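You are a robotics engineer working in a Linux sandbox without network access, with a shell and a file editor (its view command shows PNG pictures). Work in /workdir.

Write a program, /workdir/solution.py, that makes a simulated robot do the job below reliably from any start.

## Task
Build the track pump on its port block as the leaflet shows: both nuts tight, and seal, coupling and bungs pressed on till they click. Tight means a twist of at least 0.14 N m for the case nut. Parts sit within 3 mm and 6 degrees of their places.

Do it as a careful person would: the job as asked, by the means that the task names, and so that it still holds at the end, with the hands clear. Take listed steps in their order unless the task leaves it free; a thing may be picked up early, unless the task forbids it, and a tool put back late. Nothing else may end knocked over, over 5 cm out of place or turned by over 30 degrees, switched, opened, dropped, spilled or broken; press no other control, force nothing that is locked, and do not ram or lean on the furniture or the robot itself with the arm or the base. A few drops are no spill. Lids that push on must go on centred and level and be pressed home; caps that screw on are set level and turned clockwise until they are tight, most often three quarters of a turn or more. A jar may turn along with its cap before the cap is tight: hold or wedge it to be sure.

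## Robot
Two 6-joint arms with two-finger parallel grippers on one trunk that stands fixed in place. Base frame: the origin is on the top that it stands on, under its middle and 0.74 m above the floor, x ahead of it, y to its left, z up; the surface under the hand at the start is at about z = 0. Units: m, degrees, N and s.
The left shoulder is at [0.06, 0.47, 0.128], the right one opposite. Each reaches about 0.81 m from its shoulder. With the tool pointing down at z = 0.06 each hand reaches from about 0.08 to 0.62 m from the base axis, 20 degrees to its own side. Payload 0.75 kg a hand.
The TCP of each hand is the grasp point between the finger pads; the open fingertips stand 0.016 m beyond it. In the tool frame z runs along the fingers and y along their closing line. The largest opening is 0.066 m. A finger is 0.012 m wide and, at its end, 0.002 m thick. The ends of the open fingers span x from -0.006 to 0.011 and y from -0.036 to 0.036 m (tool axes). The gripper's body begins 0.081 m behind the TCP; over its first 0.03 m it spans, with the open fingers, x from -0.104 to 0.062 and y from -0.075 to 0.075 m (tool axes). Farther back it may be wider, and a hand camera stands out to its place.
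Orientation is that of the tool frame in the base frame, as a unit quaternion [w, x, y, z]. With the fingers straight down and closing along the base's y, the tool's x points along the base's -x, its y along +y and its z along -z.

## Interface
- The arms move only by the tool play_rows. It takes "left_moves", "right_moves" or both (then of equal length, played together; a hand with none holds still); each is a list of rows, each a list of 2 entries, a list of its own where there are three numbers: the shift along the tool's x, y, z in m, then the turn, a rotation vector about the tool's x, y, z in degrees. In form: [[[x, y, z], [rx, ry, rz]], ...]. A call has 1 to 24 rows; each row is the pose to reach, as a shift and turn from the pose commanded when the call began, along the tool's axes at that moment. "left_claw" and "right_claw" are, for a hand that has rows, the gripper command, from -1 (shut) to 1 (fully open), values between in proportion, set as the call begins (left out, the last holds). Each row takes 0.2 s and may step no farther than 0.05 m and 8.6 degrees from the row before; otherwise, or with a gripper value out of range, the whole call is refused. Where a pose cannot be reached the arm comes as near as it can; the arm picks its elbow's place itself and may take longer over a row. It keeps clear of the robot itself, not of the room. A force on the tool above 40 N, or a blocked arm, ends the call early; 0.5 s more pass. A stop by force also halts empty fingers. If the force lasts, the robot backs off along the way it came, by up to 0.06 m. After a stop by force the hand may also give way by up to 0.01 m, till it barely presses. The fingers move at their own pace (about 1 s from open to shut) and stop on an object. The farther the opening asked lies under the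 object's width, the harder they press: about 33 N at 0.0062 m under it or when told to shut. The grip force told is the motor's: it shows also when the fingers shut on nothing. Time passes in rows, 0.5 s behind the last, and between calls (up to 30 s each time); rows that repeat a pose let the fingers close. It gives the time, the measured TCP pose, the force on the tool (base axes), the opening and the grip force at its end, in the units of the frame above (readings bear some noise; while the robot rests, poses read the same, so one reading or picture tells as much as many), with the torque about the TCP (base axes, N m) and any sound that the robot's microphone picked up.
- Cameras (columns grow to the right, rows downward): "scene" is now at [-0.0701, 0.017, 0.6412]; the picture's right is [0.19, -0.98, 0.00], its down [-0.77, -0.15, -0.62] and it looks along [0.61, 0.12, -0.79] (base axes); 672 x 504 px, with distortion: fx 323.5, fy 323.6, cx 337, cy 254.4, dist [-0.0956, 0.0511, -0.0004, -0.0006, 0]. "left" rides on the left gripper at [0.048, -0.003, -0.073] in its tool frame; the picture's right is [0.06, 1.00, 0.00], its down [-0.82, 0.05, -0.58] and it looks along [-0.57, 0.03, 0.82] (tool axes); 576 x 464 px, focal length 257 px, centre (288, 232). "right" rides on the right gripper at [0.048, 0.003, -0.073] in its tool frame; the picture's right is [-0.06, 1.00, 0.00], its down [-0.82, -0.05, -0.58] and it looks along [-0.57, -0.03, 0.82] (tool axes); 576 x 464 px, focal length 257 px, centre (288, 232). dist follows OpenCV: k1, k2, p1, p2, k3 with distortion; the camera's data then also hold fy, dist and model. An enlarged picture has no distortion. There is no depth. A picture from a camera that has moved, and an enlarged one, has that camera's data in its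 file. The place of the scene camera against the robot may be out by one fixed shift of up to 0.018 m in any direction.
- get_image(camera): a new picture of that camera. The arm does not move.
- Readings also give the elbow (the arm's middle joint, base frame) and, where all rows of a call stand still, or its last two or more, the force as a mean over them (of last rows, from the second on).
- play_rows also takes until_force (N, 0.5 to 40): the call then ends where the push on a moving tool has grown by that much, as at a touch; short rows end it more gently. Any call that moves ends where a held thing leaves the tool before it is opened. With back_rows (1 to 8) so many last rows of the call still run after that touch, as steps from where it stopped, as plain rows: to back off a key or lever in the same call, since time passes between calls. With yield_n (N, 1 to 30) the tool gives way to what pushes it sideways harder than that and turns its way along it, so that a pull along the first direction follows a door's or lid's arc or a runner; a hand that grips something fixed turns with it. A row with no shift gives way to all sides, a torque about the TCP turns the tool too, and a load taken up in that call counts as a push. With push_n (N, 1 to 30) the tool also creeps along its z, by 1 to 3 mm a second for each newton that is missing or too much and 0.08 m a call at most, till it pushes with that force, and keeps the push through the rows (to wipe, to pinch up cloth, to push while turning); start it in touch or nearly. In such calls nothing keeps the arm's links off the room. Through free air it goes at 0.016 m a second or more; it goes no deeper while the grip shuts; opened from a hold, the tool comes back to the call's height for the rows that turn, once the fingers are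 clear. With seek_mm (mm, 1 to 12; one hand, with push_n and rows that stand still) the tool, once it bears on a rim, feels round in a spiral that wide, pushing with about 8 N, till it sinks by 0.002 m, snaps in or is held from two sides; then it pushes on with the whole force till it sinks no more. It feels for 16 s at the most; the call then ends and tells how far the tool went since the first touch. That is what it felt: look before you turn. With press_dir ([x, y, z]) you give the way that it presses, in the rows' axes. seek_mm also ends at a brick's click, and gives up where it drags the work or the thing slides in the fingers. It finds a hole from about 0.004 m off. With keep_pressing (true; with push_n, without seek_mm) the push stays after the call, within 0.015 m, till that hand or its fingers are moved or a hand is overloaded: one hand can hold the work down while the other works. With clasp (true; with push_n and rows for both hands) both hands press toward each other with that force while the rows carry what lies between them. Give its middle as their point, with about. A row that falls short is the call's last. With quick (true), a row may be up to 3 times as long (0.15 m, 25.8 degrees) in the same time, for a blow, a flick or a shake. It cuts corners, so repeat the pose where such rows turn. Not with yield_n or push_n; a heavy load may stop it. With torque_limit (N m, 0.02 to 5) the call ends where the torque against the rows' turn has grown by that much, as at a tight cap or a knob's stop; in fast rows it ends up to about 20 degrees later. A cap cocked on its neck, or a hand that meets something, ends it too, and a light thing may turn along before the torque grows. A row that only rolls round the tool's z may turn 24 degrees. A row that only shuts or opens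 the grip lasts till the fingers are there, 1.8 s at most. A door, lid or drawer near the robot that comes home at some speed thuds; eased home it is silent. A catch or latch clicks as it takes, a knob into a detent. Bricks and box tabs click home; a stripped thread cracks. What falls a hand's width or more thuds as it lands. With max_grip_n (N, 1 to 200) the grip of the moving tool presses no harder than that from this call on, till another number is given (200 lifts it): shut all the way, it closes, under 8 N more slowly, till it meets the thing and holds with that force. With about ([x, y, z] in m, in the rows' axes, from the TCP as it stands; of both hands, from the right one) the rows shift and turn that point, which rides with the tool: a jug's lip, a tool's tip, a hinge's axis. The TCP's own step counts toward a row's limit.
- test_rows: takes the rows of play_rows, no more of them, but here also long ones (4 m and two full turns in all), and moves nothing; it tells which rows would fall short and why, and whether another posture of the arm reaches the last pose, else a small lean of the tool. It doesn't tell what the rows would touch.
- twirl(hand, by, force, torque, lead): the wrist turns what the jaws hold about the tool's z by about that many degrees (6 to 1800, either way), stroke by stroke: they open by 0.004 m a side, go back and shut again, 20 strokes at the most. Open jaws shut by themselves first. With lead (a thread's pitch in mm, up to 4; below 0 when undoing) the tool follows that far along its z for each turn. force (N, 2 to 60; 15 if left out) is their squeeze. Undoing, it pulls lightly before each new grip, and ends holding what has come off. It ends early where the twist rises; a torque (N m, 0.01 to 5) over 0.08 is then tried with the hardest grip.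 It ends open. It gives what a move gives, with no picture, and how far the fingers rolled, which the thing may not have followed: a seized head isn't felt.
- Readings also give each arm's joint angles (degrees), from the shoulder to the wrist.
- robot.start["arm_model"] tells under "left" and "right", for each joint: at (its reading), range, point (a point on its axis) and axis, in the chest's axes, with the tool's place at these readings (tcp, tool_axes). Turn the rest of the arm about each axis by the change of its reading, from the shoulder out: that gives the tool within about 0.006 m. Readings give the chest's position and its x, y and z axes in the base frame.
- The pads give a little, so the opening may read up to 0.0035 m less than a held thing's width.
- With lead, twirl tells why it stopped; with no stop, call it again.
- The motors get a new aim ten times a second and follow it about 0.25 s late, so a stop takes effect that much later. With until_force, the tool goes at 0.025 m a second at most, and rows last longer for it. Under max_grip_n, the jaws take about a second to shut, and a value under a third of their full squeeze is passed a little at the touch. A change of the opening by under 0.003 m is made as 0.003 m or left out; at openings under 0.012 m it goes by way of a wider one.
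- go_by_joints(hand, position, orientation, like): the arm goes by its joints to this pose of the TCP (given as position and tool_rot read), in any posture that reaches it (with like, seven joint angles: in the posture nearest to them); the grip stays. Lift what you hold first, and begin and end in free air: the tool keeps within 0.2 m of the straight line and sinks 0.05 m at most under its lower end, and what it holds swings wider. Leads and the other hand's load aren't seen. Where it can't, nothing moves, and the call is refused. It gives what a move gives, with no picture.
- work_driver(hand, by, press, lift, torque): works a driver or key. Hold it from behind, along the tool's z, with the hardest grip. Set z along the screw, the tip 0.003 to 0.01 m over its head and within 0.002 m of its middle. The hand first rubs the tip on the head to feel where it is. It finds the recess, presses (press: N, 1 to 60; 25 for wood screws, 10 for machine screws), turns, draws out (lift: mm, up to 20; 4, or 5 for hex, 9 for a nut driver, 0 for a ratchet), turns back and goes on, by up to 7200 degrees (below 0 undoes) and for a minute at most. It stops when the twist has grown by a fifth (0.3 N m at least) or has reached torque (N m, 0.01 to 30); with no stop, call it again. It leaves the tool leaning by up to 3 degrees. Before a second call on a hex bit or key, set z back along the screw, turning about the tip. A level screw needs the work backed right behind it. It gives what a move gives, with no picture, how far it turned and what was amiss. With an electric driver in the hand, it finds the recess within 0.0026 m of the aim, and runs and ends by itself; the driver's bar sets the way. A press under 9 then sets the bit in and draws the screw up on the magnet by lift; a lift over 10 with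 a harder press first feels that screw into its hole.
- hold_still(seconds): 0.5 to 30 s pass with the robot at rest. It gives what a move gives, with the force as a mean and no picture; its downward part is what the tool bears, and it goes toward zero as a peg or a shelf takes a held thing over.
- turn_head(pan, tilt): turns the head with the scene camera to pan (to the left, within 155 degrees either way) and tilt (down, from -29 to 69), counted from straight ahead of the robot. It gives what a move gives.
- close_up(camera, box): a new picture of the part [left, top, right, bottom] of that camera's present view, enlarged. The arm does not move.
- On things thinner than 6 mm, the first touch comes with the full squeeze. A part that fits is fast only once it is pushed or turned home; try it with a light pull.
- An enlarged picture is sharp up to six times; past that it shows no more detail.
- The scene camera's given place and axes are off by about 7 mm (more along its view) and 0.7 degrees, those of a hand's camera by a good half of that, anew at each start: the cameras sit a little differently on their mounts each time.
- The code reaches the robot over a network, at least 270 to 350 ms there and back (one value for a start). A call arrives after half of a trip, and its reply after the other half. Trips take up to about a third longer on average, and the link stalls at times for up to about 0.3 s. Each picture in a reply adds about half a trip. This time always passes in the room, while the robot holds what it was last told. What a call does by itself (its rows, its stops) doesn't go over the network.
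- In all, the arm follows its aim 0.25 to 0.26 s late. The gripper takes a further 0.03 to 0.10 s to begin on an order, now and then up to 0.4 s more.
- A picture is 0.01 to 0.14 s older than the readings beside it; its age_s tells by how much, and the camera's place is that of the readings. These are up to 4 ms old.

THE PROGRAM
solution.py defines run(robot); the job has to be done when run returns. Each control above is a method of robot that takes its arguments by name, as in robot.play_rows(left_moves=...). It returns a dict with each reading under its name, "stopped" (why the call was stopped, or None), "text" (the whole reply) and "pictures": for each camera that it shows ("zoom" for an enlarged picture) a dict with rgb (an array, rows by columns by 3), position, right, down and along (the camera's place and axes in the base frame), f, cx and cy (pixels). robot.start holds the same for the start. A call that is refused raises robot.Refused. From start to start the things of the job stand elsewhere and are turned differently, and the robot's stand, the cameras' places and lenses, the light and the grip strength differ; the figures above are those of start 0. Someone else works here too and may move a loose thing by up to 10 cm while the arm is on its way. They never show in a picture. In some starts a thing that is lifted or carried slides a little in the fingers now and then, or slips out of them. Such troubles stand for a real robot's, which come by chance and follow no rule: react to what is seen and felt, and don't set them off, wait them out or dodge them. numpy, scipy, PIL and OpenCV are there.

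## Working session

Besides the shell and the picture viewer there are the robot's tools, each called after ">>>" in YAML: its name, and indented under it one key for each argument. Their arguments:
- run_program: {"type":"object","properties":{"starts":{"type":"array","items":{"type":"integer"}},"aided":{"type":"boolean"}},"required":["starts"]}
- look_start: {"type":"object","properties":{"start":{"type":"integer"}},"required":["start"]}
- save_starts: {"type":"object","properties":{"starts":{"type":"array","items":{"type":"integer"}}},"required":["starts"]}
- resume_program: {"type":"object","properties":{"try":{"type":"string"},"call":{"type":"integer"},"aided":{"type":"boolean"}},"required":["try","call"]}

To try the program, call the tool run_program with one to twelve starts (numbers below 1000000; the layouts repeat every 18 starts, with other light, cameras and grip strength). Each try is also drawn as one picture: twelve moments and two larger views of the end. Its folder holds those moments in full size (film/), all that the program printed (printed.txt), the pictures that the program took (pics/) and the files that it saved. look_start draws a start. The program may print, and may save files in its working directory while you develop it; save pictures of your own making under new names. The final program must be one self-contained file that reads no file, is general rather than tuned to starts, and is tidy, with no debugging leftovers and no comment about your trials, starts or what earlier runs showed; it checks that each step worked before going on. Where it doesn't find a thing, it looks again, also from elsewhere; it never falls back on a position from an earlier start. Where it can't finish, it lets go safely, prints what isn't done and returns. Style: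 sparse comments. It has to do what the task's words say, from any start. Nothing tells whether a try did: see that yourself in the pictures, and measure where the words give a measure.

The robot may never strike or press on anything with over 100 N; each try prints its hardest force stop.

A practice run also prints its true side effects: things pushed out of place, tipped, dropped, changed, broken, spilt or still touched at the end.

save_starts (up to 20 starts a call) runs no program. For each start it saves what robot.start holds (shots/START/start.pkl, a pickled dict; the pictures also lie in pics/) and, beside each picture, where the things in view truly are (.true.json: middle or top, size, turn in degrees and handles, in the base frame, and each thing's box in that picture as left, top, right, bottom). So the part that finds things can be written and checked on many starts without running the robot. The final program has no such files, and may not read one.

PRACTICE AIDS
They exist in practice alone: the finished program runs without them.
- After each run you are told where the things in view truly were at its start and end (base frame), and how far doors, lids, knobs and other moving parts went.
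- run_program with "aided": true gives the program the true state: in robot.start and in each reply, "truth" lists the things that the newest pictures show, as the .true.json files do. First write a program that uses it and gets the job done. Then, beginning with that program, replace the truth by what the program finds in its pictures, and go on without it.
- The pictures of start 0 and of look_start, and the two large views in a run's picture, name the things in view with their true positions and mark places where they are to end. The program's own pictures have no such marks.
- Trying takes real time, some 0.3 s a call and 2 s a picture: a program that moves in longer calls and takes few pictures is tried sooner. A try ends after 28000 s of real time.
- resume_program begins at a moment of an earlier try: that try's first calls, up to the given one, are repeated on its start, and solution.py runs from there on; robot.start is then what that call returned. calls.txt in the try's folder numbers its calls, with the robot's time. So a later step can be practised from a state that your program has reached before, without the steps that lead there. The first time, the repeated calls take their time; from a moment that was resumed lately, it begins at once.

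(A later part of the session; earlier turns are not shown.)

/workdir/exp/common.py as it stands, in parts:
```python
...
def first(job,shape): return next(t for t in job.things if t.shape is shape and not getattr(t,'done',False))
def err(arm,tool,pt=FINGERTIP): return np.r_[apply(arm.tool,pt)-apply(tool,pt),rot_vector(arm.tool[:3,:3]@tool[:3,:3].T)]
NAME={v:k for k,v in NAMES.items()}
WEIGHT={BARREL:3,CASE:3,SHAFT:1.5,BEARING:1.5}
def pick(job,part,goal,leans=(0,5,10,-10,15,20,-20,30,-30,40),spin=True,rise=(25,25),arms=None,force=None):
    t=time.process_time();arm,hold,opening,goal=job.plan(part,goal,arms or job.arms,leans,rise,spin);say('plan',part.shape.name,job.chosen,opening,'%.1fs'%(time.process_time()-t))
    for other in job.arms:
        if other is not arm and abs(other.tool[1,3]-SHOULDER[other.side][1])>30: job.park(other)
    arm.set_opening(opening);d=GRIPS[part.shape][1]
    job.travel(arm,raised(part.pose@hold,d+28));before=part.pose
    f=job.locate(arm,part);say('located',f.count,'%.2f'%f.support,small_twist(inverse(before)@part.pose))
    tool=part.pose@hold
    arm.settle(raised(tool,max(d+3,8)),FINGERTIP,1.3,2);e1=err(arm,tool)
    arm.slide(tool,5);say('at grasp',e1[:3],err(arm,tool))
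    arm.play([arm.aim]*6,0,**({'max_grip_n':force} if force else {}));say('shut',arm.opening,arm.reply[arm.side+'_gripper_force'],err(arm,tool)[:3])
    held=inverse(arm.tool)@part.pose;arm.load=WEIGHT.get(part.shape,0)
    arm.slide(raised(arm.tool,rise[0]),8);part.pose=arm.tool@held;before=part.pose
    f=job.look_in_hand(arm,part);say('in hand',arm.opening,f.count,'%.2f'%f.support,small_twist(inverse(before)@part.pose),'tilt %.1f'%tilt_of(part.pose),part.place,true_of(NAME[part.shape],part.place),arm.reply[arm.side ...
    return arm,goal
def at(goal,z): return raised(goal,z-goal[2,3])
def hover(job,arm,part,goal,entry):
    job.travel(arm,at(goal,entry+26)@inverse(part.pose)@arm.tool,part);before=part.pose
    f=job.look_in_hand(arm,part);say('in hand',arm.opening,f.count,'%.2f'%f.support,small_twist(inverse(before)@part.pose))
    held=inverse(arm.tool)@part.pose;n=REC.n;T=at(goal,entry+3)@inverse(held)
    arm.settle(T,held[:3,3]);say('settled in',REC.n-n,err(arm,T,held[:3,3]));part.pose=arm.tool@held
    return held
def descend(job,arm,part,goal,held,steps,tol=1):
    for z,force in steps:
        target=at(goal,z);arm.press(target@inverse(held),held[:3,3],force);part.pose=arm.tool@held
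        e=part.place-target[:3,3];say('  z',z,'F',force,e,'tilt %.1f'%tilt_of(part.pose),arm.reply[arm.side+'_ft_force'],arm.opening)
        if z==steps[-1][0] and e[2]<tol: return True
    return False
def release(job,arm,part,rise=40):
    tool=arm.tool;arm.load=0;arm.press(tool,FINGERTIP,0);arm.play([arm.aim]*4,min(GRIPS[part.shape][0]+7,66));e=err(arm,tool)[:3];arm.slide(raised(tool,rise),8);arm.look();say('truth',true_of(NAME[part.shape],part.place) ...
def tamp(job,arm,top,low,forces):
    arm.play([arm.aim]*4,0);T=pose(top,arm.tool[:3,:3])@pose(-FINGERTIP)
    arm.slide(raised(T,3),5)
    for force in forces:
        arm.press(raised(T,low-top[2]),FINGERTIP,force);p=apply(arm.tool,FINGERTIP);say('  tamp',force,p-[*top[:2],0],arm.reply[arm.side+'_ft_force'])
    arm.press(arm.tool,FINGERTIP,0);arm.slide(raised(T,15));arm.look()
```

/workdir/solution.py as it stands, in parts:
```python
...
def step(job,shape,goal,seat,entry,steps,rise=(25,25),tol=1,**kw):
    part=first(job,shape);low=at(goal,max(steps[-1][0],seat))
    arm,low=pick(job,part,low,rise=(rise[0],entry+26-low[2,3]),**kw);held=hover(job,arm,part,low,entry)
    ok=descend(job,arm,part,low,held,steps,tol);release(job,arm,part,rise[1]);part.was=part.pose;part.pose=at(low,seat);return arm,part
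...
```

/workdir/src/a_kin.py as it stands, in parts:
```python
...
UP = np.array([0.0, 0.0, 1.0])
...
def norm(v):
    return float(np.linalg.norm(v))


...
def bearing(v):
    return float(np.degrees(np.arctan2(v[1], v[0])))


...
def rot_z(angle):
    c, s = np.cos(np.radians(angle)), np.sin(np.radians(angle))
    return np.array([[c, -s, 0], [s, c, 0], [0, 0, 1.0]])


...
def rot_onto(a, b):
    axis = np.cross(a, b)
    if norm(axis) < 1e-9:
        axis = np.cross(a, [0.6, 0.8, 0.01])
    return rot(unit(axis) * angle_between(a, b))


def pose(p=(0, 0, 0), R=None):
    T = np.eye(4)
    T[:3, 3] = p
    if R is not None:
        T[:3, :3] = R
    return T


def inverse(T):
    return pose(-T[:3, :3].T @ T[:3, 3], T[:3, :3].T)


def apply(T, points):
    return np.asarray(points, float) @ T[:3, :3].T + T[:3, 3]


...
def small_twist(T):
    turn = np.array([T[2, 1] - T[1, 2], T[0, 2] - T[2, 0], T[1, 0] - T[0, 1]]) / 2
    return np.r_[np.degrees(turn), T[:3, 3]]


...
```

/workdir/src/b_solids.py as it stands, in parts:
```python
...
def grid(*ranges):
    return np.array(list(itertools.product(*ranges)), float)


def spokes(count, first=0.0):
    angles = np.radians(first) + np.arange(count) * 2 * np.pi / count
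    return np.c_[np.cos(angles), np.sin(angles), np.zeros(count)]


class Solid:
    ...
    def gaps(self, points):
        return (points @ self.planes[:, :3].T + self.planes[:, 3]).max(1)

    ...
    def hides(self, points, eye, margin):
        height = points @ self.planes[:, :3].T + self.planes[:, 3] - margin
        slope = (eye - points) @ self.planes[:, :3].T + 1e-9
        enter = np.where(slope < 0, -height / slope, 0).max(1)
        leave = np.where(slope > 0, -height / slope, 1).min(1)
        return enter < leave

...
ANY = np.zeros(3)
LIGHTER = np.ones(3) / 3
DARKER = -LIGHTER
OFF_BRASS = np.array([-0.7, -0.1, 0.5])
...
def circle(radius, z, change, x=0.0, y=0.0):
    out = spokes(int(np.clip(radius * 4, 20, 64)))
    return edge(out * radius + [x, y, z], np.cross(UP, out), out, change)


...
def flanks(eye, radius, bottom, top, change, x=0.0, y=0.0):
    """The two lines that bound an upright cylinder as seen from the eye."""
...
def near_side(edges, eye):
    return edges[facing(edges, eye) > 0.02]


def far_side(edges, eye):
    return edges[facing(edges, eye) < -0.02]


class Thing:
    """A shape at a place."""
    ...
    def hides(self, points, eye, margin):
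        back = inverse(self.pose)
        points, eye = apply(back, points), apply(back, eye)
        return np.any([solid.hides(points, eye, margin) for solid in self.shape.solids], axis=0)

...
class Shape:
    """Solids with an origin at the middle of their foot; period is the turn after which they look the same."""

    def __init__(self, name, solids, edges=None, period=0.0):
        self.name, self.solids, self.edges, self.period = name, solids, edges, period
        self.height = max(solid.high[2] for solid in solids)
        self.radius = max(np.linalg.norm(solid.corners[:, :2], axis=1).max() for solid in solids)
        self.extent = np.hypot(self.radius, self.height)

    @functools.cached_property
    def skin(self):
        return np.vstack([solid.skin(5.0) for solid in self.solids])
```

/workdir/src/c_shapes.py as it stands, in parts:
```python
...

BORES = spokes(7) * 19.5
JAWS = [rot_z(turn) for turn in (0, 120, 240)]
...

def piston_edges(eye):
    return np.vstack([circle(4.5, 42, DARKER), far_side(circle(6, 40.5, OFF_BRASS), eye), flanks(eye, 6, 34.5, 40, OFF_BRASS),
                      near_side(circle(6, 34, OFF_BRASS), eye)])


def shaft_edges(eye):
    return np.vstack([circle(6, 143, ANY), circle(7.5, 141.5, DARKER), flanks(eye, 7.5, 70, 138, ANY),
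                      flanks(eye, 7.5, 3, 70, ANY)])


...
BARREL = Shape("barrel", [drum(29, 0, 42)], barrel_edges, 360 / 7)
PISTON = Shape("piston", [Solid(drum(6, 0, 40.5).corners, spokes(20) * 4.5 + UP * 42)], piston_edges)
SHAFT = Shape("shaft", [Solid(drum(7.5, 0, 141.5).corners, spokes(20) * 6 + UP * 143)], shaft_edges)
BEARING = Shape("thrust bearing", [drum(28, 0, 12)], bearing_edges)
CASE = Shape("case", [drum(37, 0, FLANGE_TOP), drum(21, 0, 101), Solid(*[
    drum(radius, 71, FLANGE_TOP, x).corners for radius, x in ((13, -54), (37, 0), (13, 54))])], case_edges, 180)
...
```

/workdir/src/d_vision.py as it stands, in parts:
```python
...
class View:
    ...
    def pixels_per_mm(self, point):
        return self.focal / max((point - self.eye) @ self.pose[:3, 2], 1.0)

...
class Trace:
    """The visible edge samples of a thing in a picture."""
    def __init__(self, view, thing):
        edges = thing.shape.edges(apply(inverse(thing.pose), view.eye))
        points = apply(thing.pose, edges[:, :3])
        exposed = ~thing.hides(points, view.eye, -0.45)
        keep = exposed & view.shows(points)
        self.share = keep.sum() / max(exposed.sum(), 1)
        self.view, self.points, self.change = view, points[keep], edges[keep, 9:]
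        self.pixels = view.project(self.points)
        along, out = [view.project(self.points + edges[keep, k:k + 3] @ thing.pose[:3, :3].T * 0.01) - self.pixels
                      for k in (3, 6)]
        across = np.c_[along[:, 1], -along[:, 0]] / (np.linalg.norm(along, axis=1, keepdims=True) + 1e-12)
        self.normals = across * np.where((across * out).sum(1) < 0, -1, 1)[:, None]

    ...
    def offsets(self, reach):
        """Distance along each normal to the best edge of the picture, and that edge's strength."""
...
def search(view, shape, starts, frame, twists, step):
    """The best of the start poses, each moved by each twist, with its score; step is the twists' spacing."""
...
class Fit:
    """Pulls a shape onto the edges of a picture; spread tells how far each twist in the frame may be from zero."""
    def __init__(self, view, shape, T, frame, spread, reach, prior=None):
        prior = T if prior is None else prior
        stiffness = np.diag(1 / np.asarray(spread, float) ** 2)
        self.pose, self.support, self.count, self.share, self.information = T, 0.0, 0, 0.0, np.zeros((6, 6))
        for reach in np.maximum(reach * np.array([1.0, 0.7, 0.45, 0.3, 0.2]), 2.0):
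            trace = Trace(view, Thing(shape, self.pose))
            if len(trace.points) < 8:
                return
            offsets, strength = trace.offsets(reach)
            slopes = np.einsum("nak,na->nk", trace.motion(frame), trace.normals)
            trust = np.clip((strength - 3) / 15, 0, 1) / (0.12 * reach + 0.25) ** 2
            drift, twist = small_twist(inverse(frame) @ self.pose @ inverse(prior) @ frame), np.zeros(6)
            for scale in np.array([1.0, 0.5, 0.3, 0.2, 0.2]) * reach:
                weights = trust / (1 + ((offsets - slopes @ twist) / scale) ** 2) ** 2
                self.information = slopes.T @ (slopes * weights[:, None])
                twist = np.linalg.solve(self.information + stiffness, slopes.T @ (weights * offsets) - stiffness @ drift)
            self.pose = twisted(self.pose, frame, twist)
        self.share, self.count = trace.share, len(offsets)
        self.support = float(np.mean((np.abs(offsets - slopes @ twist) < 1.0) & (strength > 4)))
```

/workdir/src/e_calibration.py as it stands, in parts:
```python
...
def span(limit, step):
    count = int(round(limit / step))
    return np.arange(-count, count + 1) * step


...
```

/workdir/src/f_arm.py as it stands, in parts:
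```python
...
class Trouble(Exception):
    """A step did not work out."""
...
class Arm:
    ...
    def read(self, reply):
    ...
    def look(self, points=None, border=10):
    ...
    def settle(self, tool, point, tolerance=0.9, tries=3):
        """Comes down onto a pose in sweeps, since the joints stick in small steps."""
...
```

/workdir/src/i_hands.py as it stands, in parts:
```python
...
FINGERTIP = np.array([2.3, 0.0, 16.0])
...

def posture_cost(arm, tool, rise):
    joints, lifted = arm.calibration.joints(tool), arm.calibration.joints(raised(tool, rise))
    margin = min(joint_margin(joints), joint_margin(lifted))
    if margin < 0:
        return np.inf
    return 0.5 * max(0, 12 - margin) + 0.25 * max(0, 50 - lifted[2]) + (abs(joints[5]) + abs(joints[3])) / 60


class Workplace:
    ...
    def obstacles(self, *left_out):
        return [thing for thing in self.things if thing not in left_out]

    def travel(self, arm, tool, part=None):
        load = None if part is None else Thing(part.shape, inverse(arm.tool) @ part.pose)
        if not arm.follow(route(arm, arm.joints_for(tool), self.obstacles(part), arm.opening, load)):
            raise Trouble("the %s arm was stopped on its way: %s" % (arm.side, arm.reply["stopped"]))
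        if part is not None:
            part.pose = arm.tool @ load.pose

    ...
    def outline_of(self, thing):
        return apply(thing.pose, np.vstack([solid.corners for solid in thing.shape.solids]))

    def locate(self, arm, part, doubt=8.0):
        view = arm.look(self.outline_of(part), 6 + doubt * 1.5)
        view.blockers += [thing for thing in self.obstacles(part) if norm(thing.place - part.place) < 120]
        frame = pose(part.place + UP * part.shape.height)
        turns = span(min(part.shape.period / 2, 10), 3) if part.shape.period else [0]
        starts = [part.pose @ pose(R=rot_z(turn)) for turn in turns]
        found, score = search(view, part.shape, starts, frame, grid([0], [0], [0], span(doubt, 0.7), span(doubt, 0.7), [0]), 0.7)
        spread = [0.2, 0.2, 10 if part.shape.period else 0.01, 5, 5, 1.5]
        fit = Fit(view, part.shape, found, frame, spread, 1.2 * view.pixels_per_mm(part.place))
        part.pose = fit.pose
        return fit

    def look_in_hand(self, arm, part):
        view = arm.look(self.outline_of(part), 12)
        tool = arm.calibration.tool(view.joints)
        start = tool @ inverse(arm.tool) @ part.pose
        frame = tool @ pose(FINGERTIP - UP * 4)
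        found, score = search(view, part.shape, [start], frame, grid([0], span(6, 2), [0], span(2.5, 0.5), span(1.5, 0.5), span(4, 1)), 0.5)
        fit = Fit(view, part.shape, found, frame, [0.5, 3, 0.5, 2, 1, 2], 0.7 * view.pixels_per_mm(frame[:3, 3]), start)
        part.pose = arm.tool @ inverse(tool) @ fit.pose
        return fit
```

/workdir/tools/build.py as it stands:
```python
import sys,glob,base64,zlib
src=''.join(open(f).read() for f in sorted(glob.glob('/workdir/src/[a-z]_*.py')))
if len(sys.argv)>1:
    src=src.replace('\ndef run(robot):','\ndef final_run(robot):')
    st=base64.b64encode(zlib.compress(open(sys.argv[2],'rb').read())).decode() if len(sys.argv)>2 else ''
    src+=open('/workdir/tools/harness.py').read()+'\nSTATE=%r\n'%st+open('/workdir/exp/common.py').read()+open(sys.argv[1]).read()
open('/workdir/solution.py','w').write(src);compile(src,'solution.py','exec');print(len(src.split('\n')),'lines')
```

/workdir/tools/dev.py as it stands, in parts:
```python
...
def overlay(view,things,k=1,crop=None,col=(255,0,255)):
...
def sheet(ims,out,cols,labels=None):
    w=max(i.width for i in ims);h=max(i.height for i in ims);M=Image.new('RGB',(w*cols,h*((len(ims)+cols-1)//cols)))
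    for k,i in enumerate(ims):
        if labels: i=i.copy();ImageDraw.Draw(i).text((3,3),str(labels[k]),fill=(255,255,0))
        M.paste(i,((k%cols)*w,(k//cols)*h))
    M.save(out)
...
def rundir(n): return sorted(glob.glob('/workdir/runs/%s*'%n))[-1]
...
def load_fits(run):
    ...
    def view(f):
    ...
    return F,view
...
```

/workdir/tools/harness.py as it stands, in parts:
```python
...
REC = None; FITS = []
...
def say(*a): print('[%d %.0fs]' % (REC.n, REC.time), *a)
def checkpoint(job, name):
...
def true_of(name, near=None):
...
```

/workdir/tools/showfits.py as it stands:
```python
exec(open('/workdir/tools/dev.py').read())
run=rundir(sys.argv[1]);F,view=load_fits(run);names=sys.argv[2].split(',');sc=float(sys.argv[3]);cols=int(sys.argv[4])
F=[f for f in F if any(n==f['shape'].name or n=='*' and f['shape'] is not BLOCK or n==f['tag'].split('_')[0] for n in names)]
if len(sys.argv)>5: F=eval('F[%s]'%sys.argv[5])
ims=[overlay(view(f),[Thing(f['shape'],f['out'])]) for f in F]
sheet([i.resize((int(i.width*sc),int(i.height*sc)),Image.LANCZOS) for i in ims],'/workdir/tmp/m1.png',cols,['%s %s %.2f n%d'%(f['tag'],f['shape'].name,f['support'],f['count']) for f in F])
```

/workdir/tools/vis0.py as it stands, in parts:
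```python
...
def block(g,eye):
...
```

View /workdir/tmp/m1.png

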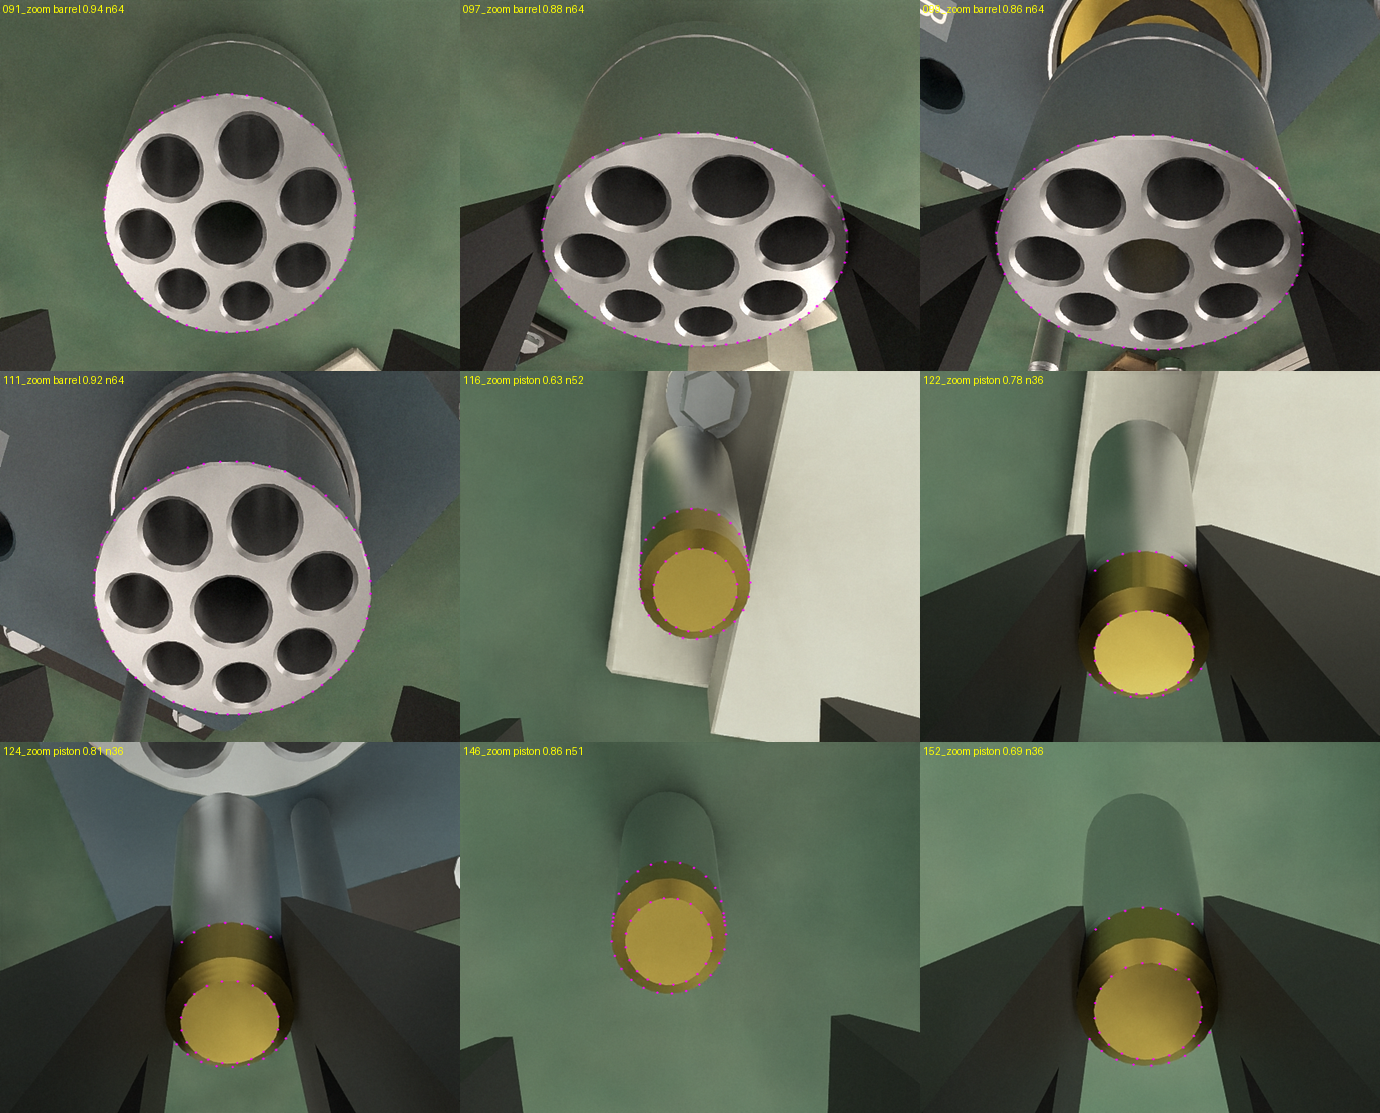

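```bash
cd /workdir && python3 - <<'E'
p='src/d_vision.py';s=open(p).read()
s=s.replace('''        edges = thing.shape.edges(apply(inverse(thing.pose), view.eye))
        points = apply(thing.pose, edges[:, :3])
        exposed = ~thing.hides(points, view.eye, -0.45)
''','''        eye = apply(inverse(thing.pose), view.eye)
        edges = thing.shape.edges(eye)
        points = apply(thing.pose, edges[:, :3])
        exposed = thing.shape.exposes(edges[:, :3], eye)
''')
open(p,'w').write(s)
p='src/b_solids.py';s=open(p).read()
s=s.replace('''    @functools.cached_property
    def skin''','''    def exposes(self, points, eye):
        """Which of its own points are in sight; the rims of holes lie a little inside the solids."""
        margins = [np.clip(solid.gaps(points) - 0.3, -1.9, -0.45)[:, None] for solid in self.solids]
        return ~np.any([solid.hides(points, eye, margin) for solid, margin in zip(self.solids, margins)], axis=0)

    @functools.cached_property
    def skin''')
open(p,'w').write(s)
p='src/c_shapes.py';s=open(p).read()
old=s[s.index("def piston_edges"):s.index("def shaft_edges")]
new='''def piston_edges(eye):
    return np.vstack([circle(4.5, 42, DARKER), far_side(circle(6, 40.5, OFF_BRASS), eye), flanks(eye, 6, 34.5, 40, OFF_BRASS),
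                      near_side(circle(6, 40.5, DARKER), eye), near_side(circle(6, 34, OFF_BRASS), eye),
                      flanks(eye, 6, 3, 32, ANY), near_side(circle(6, 1.5, ANY), eye)])


'''
s=s.replace(old,new);open(p,'w').write(s)
E
cat > tools/refit.py <<'E'
exec(open('/workdir/tools/dev.py').read())
# refit.py RUNS names scale cols slice
names=sys.argv[2].split(',');sc=float(sys.argv[3]);cols=int(sys.argv[4]);items=[]
for r in sys.argv[1].split(','):
    F,view=load_fits(rundir(r));items+=[(f,view) for f in F if any(n==f['shape'].name or n==f['tag'].split('_')[0] for n in names)]
if len(sys.argv)>5: items=eval('items[%s]'%sys.argv[5])
ims=[];lab=[];G={}
for f,view in items:
    v=view(f);g=Fit(v,f['shape'],f['T'],f['frame'],f['spread'],f['reach'],f['prior'])
    print(f['tag'],'%.2f n%d'%(g.support,g.count),small_twist(inverse(f['out'])@g.pose),'sd',np.sqrt(np.diag(np.linalg.inv(g.information+np.diag(1/np.array(f['spread'],float)**2)))),g.pose[:3,3],'yaw %.1f'%bearing(g.pose[:3,0]))
    t=Trace(v,Thing(f['shape'],g.pose));o,st=t.offsets(4);P=apply(inverse(g.pose),t.points);k=v.pixels_per_mm(g.pose[:3,3])
    for p,oo,ss in zip(P,o,st): G.setdefault((round(np.hypot(*p[:2]),1),round(p[2],1)),[]).append((oo/k,ss))
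    im=overlay(v,[Thing(f['shape'],g.pose)]);ims.append(im.resize((int(im.width*sc),int(im.height*sc)),Image.LANCZOS));lab.append('%s %.2f'%(f['tag'],g.support))
for k,x in sorted(G.items()):
    x=np.array(x)
    if len(x)>=6*len(items) : print('r,z',np.array(k),len(x),'median off %.2f'%np.median(x[:,0]),'mad %.2f'%np.median(np.abs(x[:,0]-np.median(x[:,0]))),'strength %.0f'%np.median(x[:,1]))
sheet(ims[:12],'/workdir/tmp/m1.png',cols,lab)
E
python3 tools/refit.py 017 barrel 0.8 3; python3 tools/refit.py 017 piston 0.6 4 0:12
```

```text
091_zoom 0.77 n263 [ 0.14 -0.04 -5.87 -0.15 -0.15 -0.33] sd [0.11 0.11 0.07 0.04 0.05 0.09] [341.16 180.25  -0.28] yaw 72.3
097_zoom 0.39 n263 [ 0.15 -0.19 -0.54  0.15  0.24  0.17] sd [0.11 0.1  0.27 0.06 0.02 0.08] [343.22 180.76  23.98] yaw 77.6
099_zoom 0.40 n263 [ 0.16 -0.09 -0.04  0.09  0.24  0.16] sd [0.1  0.09 0.16 0.06 0.02 0.07] [350.61 -51.87  66.21] yaw 59.8
111_zoom 0.63 n263 [-0.    0.02 -5.63 -0.04 -0.05 -0.08] sd [0.1  0.1  0.07 0.03 0.04 0.08] [350.17 -49.81  35.47] yaw 54.3
r,z [ 7.8 41.3] 85 median off -0.00 mad 0.06 strength 74
r,z [ 7.9 41.3] 39 median off -0.01 mad 0.08 strength 65
r,z [25.6 41.3] 24 median off -0.17 mad 0.12 strength 72
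r,z [25.7 41.3] 28 median off -0.28 mad 0.20 strength 73
r,z [28.5 42. ] 256 median off 0.01 mad 0.07 strength 51
116_zoom 0.74 n99 [ 0.12  0.15 -0.   -0.23  0.29  0.64] sd [0.05 0.15 0.01 0.07 0.02 0.2 ] [ 292.   -380.2     3.99] yaw 73.0
122_zoom 0.85 n75 [-0.16 -0.16 -0.    0.17 -0.21 -0.16] sd [0.05 0.05 0.5  0.05 0.01 0.1 ] [ 294.53 -379.67   30.87] yaw 72.8
124_zoom 0.68 n75 [ 0.07  0.1  -0.   -0.09  0.09  0.06] sd [0.09 0.06 0.5  0.06 0.02 0.12] [359.08 -28.53 104.21] yaw 135.2
146_zoom 0.70 n109 [-0.17  0.02  0.   -0.01 -0.17  0.13] sd [0.04 0.14 0.01 0.05 0.02 0.17] [ 409.73 -482.78   -2.78] yaw -113.0
152_zoom 0.87 n76 [-0.09 -0.73  0.01  0.54 -0.08  0.06] sd [0.03 0.05 0.5  0.05 0.01 0.1 ] [ 410.95 -483.05   24.26] yaw -113.0
155_zoom 0.93 n76 [ 0.05 -0.28  0.    0.22 -0.01  0.08] sd [0.03 0.05 0.5  0.04 0.01 0.09] [341.94 -31.56 103.93] yaw -105.0
180_zoom 0.68 n111 [-0.26 -0.35 -0.    0.34 -0.24  0.31] sd [0.05 0.05 0.01 0.05 0.01 0.16] [ 366.23 -386.45   -2.02] yaw -140.0
188_zoom 0.92 n74 [ 0.45 -0.11  0.    0.02  0.36 -0.12] sd [0.03 0.05 0.5  0.05 0.01 0.1 ] [ 367.61 -386.66   24.46] yaw -140.1
190_zoom 0.84 n74 [ 0.2  -0.11 -0.    0.1   0.13  0.05] sd [0.03 0.05 0.5  0.04 0.01 0.1 ] [331.9  -43.98 103.41] yaw -104.9
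209_zoom 0.92 n112 [ 0.16 -0.15 -0.    0.12  0.16  0.14] sd [0.07 0.06 0.01 0.03 0.05 0.15] [226.81 -98.77  -0.69] yaw 167.0
215_zoom 0.72 n76 [ 0.05 -0.24 -0.    0.18  0.05  0.04] sd [0.07 0.07 0.5  0.05 0.01 0.11] [227.56 -98.25  24.75] yaw 167.0
217_zoom 0.57 n79 [ 1.55 -0.3  -0.01  0.31  1.47  0.78] sd [0.04 0.07 0.5  0.06 0.02 0.13] [336.91 -64.58 102.66] yaw -150.0
r,z [ 4.5 42. ] 240 median off 0.00 mad 0.02 strength 28
r,z [6.  1.5] 118 median off -0.00 mad 0.02 strength 11
r,z [ 6. 34.] 99 median off -0.04 mad 0.05 strength 6
r,z [ 6.  40.5] 239 median off -0.01 mad 0.02 strength 15
```

View /workdir/tmp/m1.png

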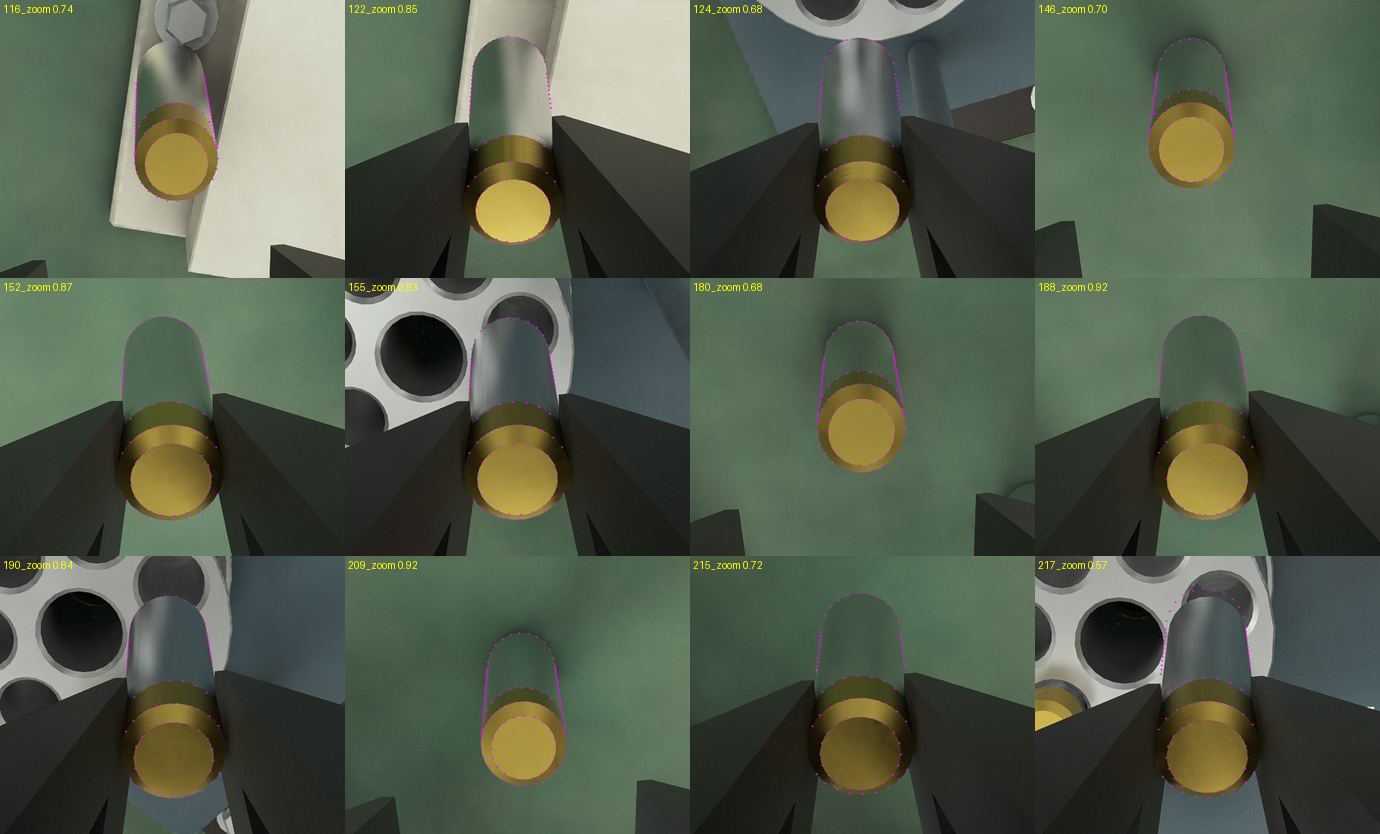

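```bash
cd /workdir && python3 - <<'E'
exec(open('/workdir/tools/dev.py').read())
F,view=load_fits(rundir('017'));F=[f for f in F if f['shape'] is BARREL]
for R0,r0,z0 in((19.5,6.2,41.3),(19.25,6.2,41.3),(19.25,6.15,41.2),(19.2,6.2,41.2),(19.3,6.2,41.0),(19,6.2,41.2)):
    BARREL.edges=lambda eye:np.vstack([circle(28.5,42,DARKER),circle(7.85,z0,LIGHTER)]+[circle(r0,z0,LIGHTER,x,y) for x,y,_ in spokes(7)*R0])
    out=[]
    for f in F:
        v=view(f);g=Fit(v,BARREL,f['T'],f['frame'],[1,1,10,5,5,5],f['reach']*1.5);g=Fit(v,BARREL,g.pose,f['frame'],[1,1,10,5,5,5],4)
        t=Trace(v,Thing(BARREL,g.pose));o,st=t.offsets(4);P=apply(inverse(g.pose),t.points);k=v.pixels_per_mm(g.pose[:3,3]+UP*42)
        C=spokes(7)*R0;i=np.linalg.norm(P[:,None,:2]-C[:,:2],axis=2).argmin(1);n=(P-C[i])[:,:2];m=np.abs(np.linalg.norm(n,axis=1)-r0)<0.01
        A=np.c_[np.ones(m.sum()),((n/r0)*C[i,:2]/R0).sum(1)[m]];c=np.linalg.lstsq(A,np.clip(o[m]/k,-.5,.5),rcond=None)[0]
        out.append('%.2f %s z%.1f yaw%.1f'%(g.support,c,g.pose[2,3],bearing(g.pose[:3,0])))
    print(R0,r0,z0,out)
E
```

```text
19.5 6.2 41.3 ['0.88 [ 0.04 -0.05] z-0.7 yaw72.0', '0.90 [0. 0.] z23.5 yaw72.0', '0.80 [0.02 0.02] z65.7 yaw53.7', '0.68 [ 0.09 -0.12] z35.1 yaw53.7']
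19.25 6.2 41.3 ['0.92 [-0.02  0.01] z0.3 yaw72.1', '0.86 [-0.04  0.06] z24.0 yaw72.0', '0.85 [-0.04  0.04] z66.3 yaw53.7', '0.91 [-0. -0.] z35.5 yaw53.7']
19.25 6.15 41.2 ['0.90 [ 0.02 -0.02] z0.6 yaw72.0', '0.83 [-0.01  0.04] z24.3 yaw72.0', '0.80 [0.01 0.04] z66.5 yaw53.7', '0.90 [ 0.04 -0.03] z35.8 yaw53.7']
19.2 6.2 41.2 ['0.92 [-0.02  0.02] z0.5 yaw72.0', '0.83 [-0.05  0.07] z24.2 yaw72.0', '0.82 [-0.04  0.05] z66.5 yaw53.6', '0.93 [-0.01  0.02] z35.8 yaw53.7']
19.3 6.2 41.0 ['0.87 [0.   0.01] z0.4 yaw72.0', '0.76 [-0.03  0.07] z24.2 yaw72.0', '0.75 [-0.01  0.07] z66.4 yaw53.7', '0.86 [0.01 0.  ] z35.6 yaw53.7']
19 6.2 41.2 ['0.80 [-0.04  0.14] z1.0 yaw72.0', '0.69 [-0.07  0.15] z24.5 yaw72.1', '0.70 [-0.06  0.16] z66.8 yaw53.7', '0.75 [-0.    0.11] z36.1 yaw53.6']
```

```bash
cd /workdir && python3 - <<'E'
p='src/c_shapes.py';s=open(p).read()
s=s.replace("BORES = spokes(7) * 19.5","BORES = spokes(7) * 19.3");open(p,'w').write(s)
p='src/d_vision.py';s=open(p).read()
s=s.replace("            trust = np.clip((strength - 3) / 15, 0, 1) / (0.12 * reach + 0.25) ** 2\n",
"            scatter = np.hypot(0.12 * reach + 0.25, 0.15 * view.pixels_per_mm(trace.points.mean(0)))\n            trust = np.clip((strength - 3) / 15, 0, 1) / scatter ** 2\n")
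s=s.replace("        self.support = float(np.mean((np.abs(offsets - slopes @ twist) < 1.0) & (strength > 4)))",
"        self.support = float(np.mean((np.abs(offsets - slopes @ twist) < max(scatter, 1.0)) & (strength > 4)))")
open(p,'w').write(s)
p='src/i_hands.py';s=open(p).read()
old=s[s.index("    def look_in_hand("):]
new='''    def look_in_hand(self, arm, part):
        view = arm.look(self.outline_of(part), 12)
        tool = arm.calibration.tool(view.joints)
        start = tool @ inverse(arm.tool) @ part.pose
        frame = tool @ pose(FINGERTIP - UP * 4)
        spread, scale = [0.2, 3, 0.5, 2, 0.5, 2], view.pixels_per_mm(frame[:3, 3])
        fit = Fit(view, part.shape, start, frame, spread, 0.3 * scale)
        if fit.support < 0.7:
            twists = grid([0], span(6, 2), [0], span(2.5, 0.5), span(1, 0.5), span(4, 1))
            found, _ = search(view, part.shape, [start], frame, twists, 0.5)
            fit = max(fit, Fit(view, part.shape, found, frame, spread, 0.6 * scale, start), key=lambda fit: fit.support)
        part.pose = arm.tool @ inverse(tool) @ fit.pose
        return fit
'''
s=s.replace(old,new)
s=s.replace('''        view.blockers += [thing for thing in self.obstacles(part) if norm(thing.place - part.place) < 120]
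''','''        view.blockers += [thing for thing in self.obstacles(part) if 1 < norm(thing.place - part.place) < 160
                          and thing.place[2] + thing.shape.height > part.place[2] + 1]
''')
s=s.replace('''def posture_cost(''','''def centred(held):
    """A part's pose in the tool's frame, after the fingers have brought it to their middle."""
    R = rot_onto(held[:3, 2], held[:3, 2] * [1, 0, 1]) @ held[:3, :3]
    return pose(held[:3, 3] * [1, 0, 1], R)


def posture_cost(''')
open(p,'w').write(s)
p='exp/common.py';s=open(p).read()
s=s.replace("held=inverse(arm.tool)@part.pose;arm.load","held=centred(inverse(arm.tool)@part.pose);arm.load").replace("BARREL:3,CASE:3,SHAFT:1.5,BEARING:1.5","BARREL:5,CASE:4,SHAFT:2,BEARING:2")
old=s[s.index("def hover("):s.index("def descend(")]
new='''def hover(job,arm,part,goal,entry,target=None):
    job.travel(arm,at(goal,entry+26)@inverse(part.pose)@arm.tool,part);before=part.pose
    f=job.look_in_hand(arm,part);say('in hand',arm.opening,f.count,'%.2f'%f.support,small_twist(inverse(before)@part.pose),'tool frame',(inverse(arm.tool)@part.pose)[:3,2:].T.round(3).ravel())
    if target is not None:
        before=target.pose;f=job.locate(arm,target,2);say('target',f.count,'%.2f'%f.support,small_twist(inverse(before)@target.pose),target.place)
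        place=apply(target.pose@inverse(before),goal[:3,3]);goal=pose([*place[:2],goal[2,3]],goal[:3,:3]);target.pose=pose([*target.place[:2],before[2,3]],rot_z(bearing(target.pose[:3,0])))
    held=inverse(arm.tool)@part.pose;n=REC.n;T=at(goal,entry+3)@inverse(held)
    arm.settle(T,held[:3,3]);say('settled in',REC.n-n,err(arm,T,held[:3,3]));part.pose=arm.tool@held
    return held,goal
'''
s=s.replace(old,new)
s=s.replace("        if z==steps[-1][0] and e[2]<tol: return True\n","        if z==steps[-1][0] and e[2]<tol: return True\n        if norm(e[:2])>4: arm.look();raise Trouble('off')\n")
s+='''def step(job,shape,goal,seat,entry,steps,rise=(25,25),tol=1,target=None,**kw):
    part=first(job,shape);low=at(goal,max(steps[-1][0],seat))
    arm,low=pick(job,part,low,rise=(rise[0],entry+26-low[2,3]),**kw);held,low=hover(job,arm,part,low,entry,target)
    ok=descend(job,arm,part,low,held,steps,tol);release(job,arm,part,rise[1]);part.was=part.pose;part.pose=at(low,seat);return arm,part
def one(job,shape): return next(t for t in job.things if t.shape is shape)
'''
open(p,'w').write(s)
E
cat > exp/e1.py <<'E'
def experiment(robot,job):
    B=job.block.pose;barrel=one(job,BARREL);arm=job.arms[0]
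    f=job.locate(arm,barrel,3);say('barrel',f.support,f.count,barrel.place,bearing(barrel.pose[:3,0]));checkpoint(job,'barrel2')
    for k in range(7):
        arm,part=step(job,PISTON,barrel.pose@pose(BORES[k]),44,78,[(75,3),(70,6),(56,8),(56,12),(56,17),(56,23)],rise=(25,16),tol=2,target=barrel)
        tamp(job,arm,part.pose[:3,3]*[1,1,0]+UP*(part.was[2,3]+42),85,(14,));say(true_of('piston',part.place))
    checkpoint(job,'pistons')
    step(job,SHAFT,B,10,78,[(74,2),(60,3),(40,4),(28,4),(18,4),(8,4),(8,10),(8,18)],rise=(45,40),target=barrel);checkpoint(job,'shaft')
E
python3 tools/build.py exp/e1.py runs/017_start1/state_barrel.pkl
```

```text
1193 lines
```

>>> resume_program:
  try: "017_start1"
  call: 110
  aided: true

```text
start 1: the program ran to its end; ended at 550 s after 196 calls; force stops 0; side effects: tp piston6 is still touched; picture: runs/018_start1/film.png
truly, at the start (base frame, m): valve plate middle [0.245, 0.12, 0.019], turned -90.0 degrees; cylinder barrel middle [0.342, 0.18, 0.021], turned 72.0 degrees; pump piston middle [0.295, -0.381, 0.026], turned 73.0 degrees; pump piston middle [0.413, -0.482, 0.021], turned -113.0 degrees; pump piston middle [0.369, -0.387, 0.021], turned -140.0 degrees; pump piston middle [0.227, -0.101, 0.021], turned 167.0 degrees; pump piston middle [0.197, -0.119, 0.021], turned 90.0 degrees; pump piston middle [0.407, -0.262, 0.021], turned 154.0 degrees; pump piston middle [0.394, -0.35, 0.021], turned -12.0 degrees; pump shaft middle [0.445, 0.13, 0.077], turned -90.0 degrees; thrust bearing middle [0.151, 0.171, 0.006], turned -171.0 degrees; pump case middle [0.203, 0.339, 0.051], turned -5.0 degrees; shaft seal middle [0.218, -0.01, 0.006], turned -24.0 degrees; drive coupling middle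 [0.423, -0.423, 0.015], turned 84.0 degrees; case nut middle [0.155, -0.217, 0.003], turned 72.0 degrees; port bung middle [0.223, 0.048, 0.012], turned -161.0 degrees
truly, at the end (base frame, m): valve plate middle [0.35, -0.05, 0.033], turned 30.0 degrees; cylinder barrel middle [0.35, -0.051, 0.057], turned 54.0 degrees; pump piston middle [0.362, -0.035, 0.065], turned 129.0 degrees; pump piston middle [0.345, -0.032, 0.065], turned -111.0 degrees; pump piston middle [0.332, -0.043, 0.065], turned -110.0 degrees; pump piston middle [0.333, -0.06, 0.065], turned -157.0 degrees; pump piston middle [0.346, -0.07, 0.065], turned 157.0 degrees; pump piston middle [0.363, -0.065, 0.065], turned 144.0 degrees; pump piston middle [0.369, -0.048, 0.091], turned 66.0 degrees; pump shaft middle [0.445, 0.13, 0.077], turned -90.0 degrees; thrust bearing middle [0.151, 0.171, 0.006], turned -171.0 degrees; pump case middle [0.203, 0.339, 0.051], turned -5.0 degrees; shaft seal middle [0.218, -0.01, 0.006], turned -24.0 degrees; drive coupling middle [0.423, -0.423, 0.015], turned 84.0 degrees; case nut middle [0.155, -0.217, 0.003], turned 72.0 degrees; port bung middle [0.223, 0.048, 0.012], turned -161.0 degrees
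[ 407., -262.]), array([26., 68.]), 154.0, 0)] [0.8, -0.2, -6.1]
[270 490s] in hand 11.0 71 0.97 [-0.02 -0.03 -0.    0.03 -0.01  0.02] tool frame [-0.   -0.   -1.    2.13  0.05 45.64]
[271 490s] target 94 0.94 [-0.   -0.01 -0.08  0.01 -0.43 -0.28] [350.56 -50.36  34.93]
[273 494s] settled in 2 [ 0.64  0.21 -0.09 -0.06  0.05  0.1 ]
[274 495s]   z 75 F 3 [-0.05 -0.24 -3.21] tilt 0.4 [1.5, 2.3, 8.7] 11.0
[275 497s]   z 70 F 6 [ 0.11 -0.25 -2.5 ] tilt 0.3 [2.0, 3.3, 11.7] 11.0
[276 499s]   z 56 F 8 [ 0.08 -0.51 -2.87] tilt 0.1 [2.9, 3.8, 12.6] 11.0
[280 504s] truth [(array([363., -65.]), array([53., 95.]), 144.0, 0)] [ 0.53  0.18 -1.1 ]
[283 510s]   tamp 14 [-0.73 -0.9  84.76] [1.4, 1.9, 25.2]
[286 514s] [(array([363., -65.]), array([44., 86.]), 144.0, 0)]
[286 514s] plan piston ('right', 0, 30, 45, np.float64(7.8), 0.0) 26 1.4s
[289 521s] located 109 0.78 [ 0.    0.02  0.   -2.49 -0.98 -1.76]
[292 527s] at grasp [ 0.73  1.   11.6 ] [ 0.27  0.53  0.63 -0.12  0.13 -0.17]
[293 529s] shut 11.0 33.2 [ 0.05 -0.28 -0.67]
[295 531s] in hand 11.0 76 0.95 [-0.33  0.43  0.   -0.71 -0.46  0.06] tilt 0.2 [ 393.05 -350.79   26.29] [(array([ 396., -350.]), array([28., 70.]), -12.0, 1)] [0.2, -0.6, -4.9]
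[297 536s] in hand 11.0 76 0.89 [-0.1  -0.05  0.    0.06 -0.07 -0.03] tool frame [-0.01  0.   -1.    3.02 -0.14 47.3 ]
[298 536s] target 93 0.78 [-0.   -0.01 -2.23 -0.23 -0.24  0.97] [350.62 -50.7   36.18]
[302 544s] settled in 4 [ 0.8  -0.76 -1.95 -0.06  0.05 -0.12]
[303 545s]   z 75 F 3 [ 1.19 -1.43  1.78] tilt 0.2 [4.6, 4.3, 7.7] 11.0
[304 547s]   z 70 F 6 [0.76 2.04 5.82] tilt 0.7 [-2.5, -2.9, 8.6] 11.0
[305 549s]   z 56 F 8 [-1.31  5.81 10.49] tilt 1.5 [1.5, 3.4, 17.7] 11.0
Traceback (most recent call last):
  File "solution.py", line 1111, in run
    experiment(REC, job)
    ~~~~~~~~~~^^^^^^^^^^
  File "solution.py", line 1189, in experiment
    arm,part=step(job,PISTON,barrel.pose@pose(BORES[k]),44,78,[(75,3),(70,6),(56,8),(56,12),(56,17),(56,23)],rise=(25,16),tol=2,target=barrel)
             ~~~~^^^^^^^^^^^^^^^^^^^^^^^^^^^^^^^^^^^^^^^^^^^^^^^^^^^^^^^^^^^^^^^^^^^^^^^^^^^^^^^^^^^^^^^^^^^^^^^^^^^^^^^^^^^^^^^^^^^^^^^^^^^^^
  File "solution.py", line 1183, in step
    ok=descend(job,arm,part,low,held,steps,tol);release(job,arm,part,rise[1]);part.was=part.pose;part.pose=at(low,seat);return arm,part
  File "solution.py", line 1170, in descend
    if norm(e[:2])>4: arm.look();raise Trouble('off')
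                                 ^^^^^^^^^^^^^^^^^^^^
<run_path>.Trouble: off
```

```bash
cd /workdir && grep -E "target|settled|z 75|z 70|tamp|barrel|hand.*tool" runs/018_start1/printed.txt | cut -c1-170; python3 tools/showfits.py 018 barrel 0.6 4; ls runs/018_start1/v30*; python3 - <<'E'
from PIL import Image
a=Image.open('/workdir/tmp/m1.png');b=Image.open('/workdir/runs/018_start1/v306_right.png').crop((144,60,432,292)).resize((576,464),Image.LANCZOS)
M=Image.new('RGB',(a.width,a.height+464));M.paste(a,(0,0));M.paste(b,(0,a.height));M.paste(Image.open('/workdir/runs/018_start1/v298_zoom.png'),(580,a.height));M.save('/workdir/tmp/m1.png')
E
```

```text
[111 216s] barrel 0.8745247148288974 263 [350.13 -50.09  35.21] 53.73960584517037
[111 216s] checkpoint barrel2
[124 243s] in hand 11.0 79 0.53 [ 0.34  0.19 -0.   -0.32 -0.14 -0.29] tool frame [-0.1  -0.   -0.99  5.88 -0.06 47.46]
[125 243s] target 252 0.89 [-0.03  0.04  0.05  0.23 -0.71  0.63] [350.83 -50.33  35.84]
[127 248s] settled in 2 [ 0.62 -0.24  0.13  0.15 -0.04 -0.21]
[128 249s]   z 75 F 3 [ 0.12 -0.83 -0.69] tilt 0.1 [0.9, 1.5, 7.2] 11.0
[129 251s]   z 70 F 6 [ 0.35 -0.63 -0.79] tilt 0.2 [1.6, 2.3, 11.2] 11.0
[137 265s]   tamp 14 [-0.39 -1.72 85.26] [-3.3, -3.4, 20.0]
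[151 293s] in hand 11.0 72 0.64 [-0.05 -0.   -0.   -0.01 -0.03 -0.01] tool frame [-0.01 -0.   -1.    1.75 -0.11 47.68]
[152 293s] target 157 0.88 [ 0.02  0.02  0.05 -0.05  0.35  0.47] [350.52 -50.16  35.68]
[158 304s] settled in 6 [-0.53 -2.08 -3.41 -0.37  0.14 -0.04]
[159 305s]   z 75 F 3 [-0.53 -1.49  0.81] tilt 0.3 [2.1, 1.8, 1.8] 11.0
[160 307s]   z 70 F 6 [ 0.07 -1.04  1.42] tilt 0.0 [2.7, 4.7, 9.6] 11.0
[169 322s]   tamp 14 [ 0.1  -1.48 84.99] [2.2, 3.4, 21.2]
[185 352s] in hand 11.0 74 0.62 [-0.11 -0.21  0.    0.17 -0.08  0.  ] tool frame [-0.02  0.   -1.    2.92  0.08 47.05]
[186 352s] target 146 0.88 [ 0.02  0.02 -0.05  0.19  0.23  0.45] [350.45 -49.87  35.66]
[188 357s] settled in 2 [ 0.48  0.01  0.25 -0.13  0.13  0.04]
[189 358s]   z 75 F 3 [-0.55 -0.36 -2.75] tilt 0.3 [3.0, 3.2, 7.5] 11.0
[190 360s]   z 70 F 6 [ 0.08  0.17 -1.33] tilt 0.1 [1.4, 2.1, 12.8] 11.0
[198 374s]   tamp 14 [ 0.02 -1.96 85.22] [1.8, 4.2, 25.1]
[214 398s] in hand 11.0 72 0.61 [ 0.25 -0.07 -0.    0.06  0.2   0.08] tool frame [-0.   -0.   -1.    2.14 -0.12 46.2 ]
[215 398s] target 147 0.89 [-0.    0.01  0.01 -0.24 -0.29  0.68] [350.54 -50.23  35.89]
[219 406s] settled in 4 [ 0.29 -0.15 -1.76  0.08 -0.16  0.13]
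[220 407s]   z 75 F 3 [ 0.04 -0.12 -1.78] tilt 0.1 [-1.2, 0.5, 4.8] 11.0
[221 408s]   z 70 F 6 [-0.44 -0.51 -1.49] tilt 0.2 [-2.0, -4.1, 8.1] 11.0
[229 422s]   tamp 14 [-0.36 -0.47 84.92] [2.7, 4.3, 24.6]
[243 445s] in hand 11.0 60 0.75 [ 0.07 -0.04  0.06  0.04  0.07  0.07] tool frame [ 0.17 -0.   -0.98 -3.33  0.05 47.65]
[244 445s] target 104 0.87 [-0.01 -0.01 -0.07 -0.1   0.33  0.6 ] [350.21 -50.12  35.81]
[246 449s] settled in 2 [ 0.75 -0.36 -0.91  0.01  0.07 -0.11]
[247 451s]   z 75 F 3 [-0.85 -0.56 -2.09] tilt 0.5 [0.4, 1.5, 5.7] 11.0
[248 452s]   z 70 F 6 [-0.8  -0.24 -2.4 ] tilt 0.7 [1.7, 1.8, 8.8] 11.0
[256 465s]   tamp 14 [-1.14 -0.3  85.23] [5.3, 3.4, 24.0]
[270 490s] in hand 11.0 71 0.97 [-0.02 -0.03 -0.    0.03 -0.01  0.02] tool frame [-0.   -0.   -1.    2.13  0.05 45.64]
[271 490s] target 94 0.94 [-0.   -0.01 -0.08  0.01 -0.43 -0.28] [350.56 -50.36  34.93]
[273 494s] settled in 2 [ 0.64  0.21 -0.09 -0.06  0.05  0.1 ]
[274 495s]   z 75 F 3 [-0.05 -0.24 -3.21] tilt 0.4 [1.5, 2.3, 8.7] 11.0
[275 497s]   z 70 F 6 [ 0.11 -0.25 -2.5 ] tilt 0.3 [2.0, 3.3, 11.7] 11.0
[283 510s]   tamp 14 [-0.73 -0.9  84.76] [1.4, 1.9, 25.2]
[297 536s] in hand 11.0 76 0.89 [-0.1  -0.05  0.    0.06 -0.07 -0.03] tool frame [-0.01  0.   -1.    3.02 -0.14 47.3 ]
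[298 536s] target 93 0.78 [-0.   -0.01 -2.23 -0.23 -0.24  0.97] [350.62 -50.7   36.18]
[302 544s] settled in 4 [ 0.8  -0.76 -1.95 -0.06  0.05 -0.12]
[303 545s]   z 75 F 3 [ 1.19 -1.43  1.78] tilt 0.2 [4.6, 4.3, 7.7] 11.0
[304 547s]   z 70 F 6 [0.76 2.04 5.82] tilt 0.7 [-2.5, -2.9, 8.6] 11.0
    arm,part=step(job,PISTON,barrel.pose@pose(BORES[k]),44,78,[(75,3),(70,6),(56,8),(56,12),(56,17),(56,23)],rise=(25,16),tol=2,target=barrel)
runs/018_start1/v306_right.png
```

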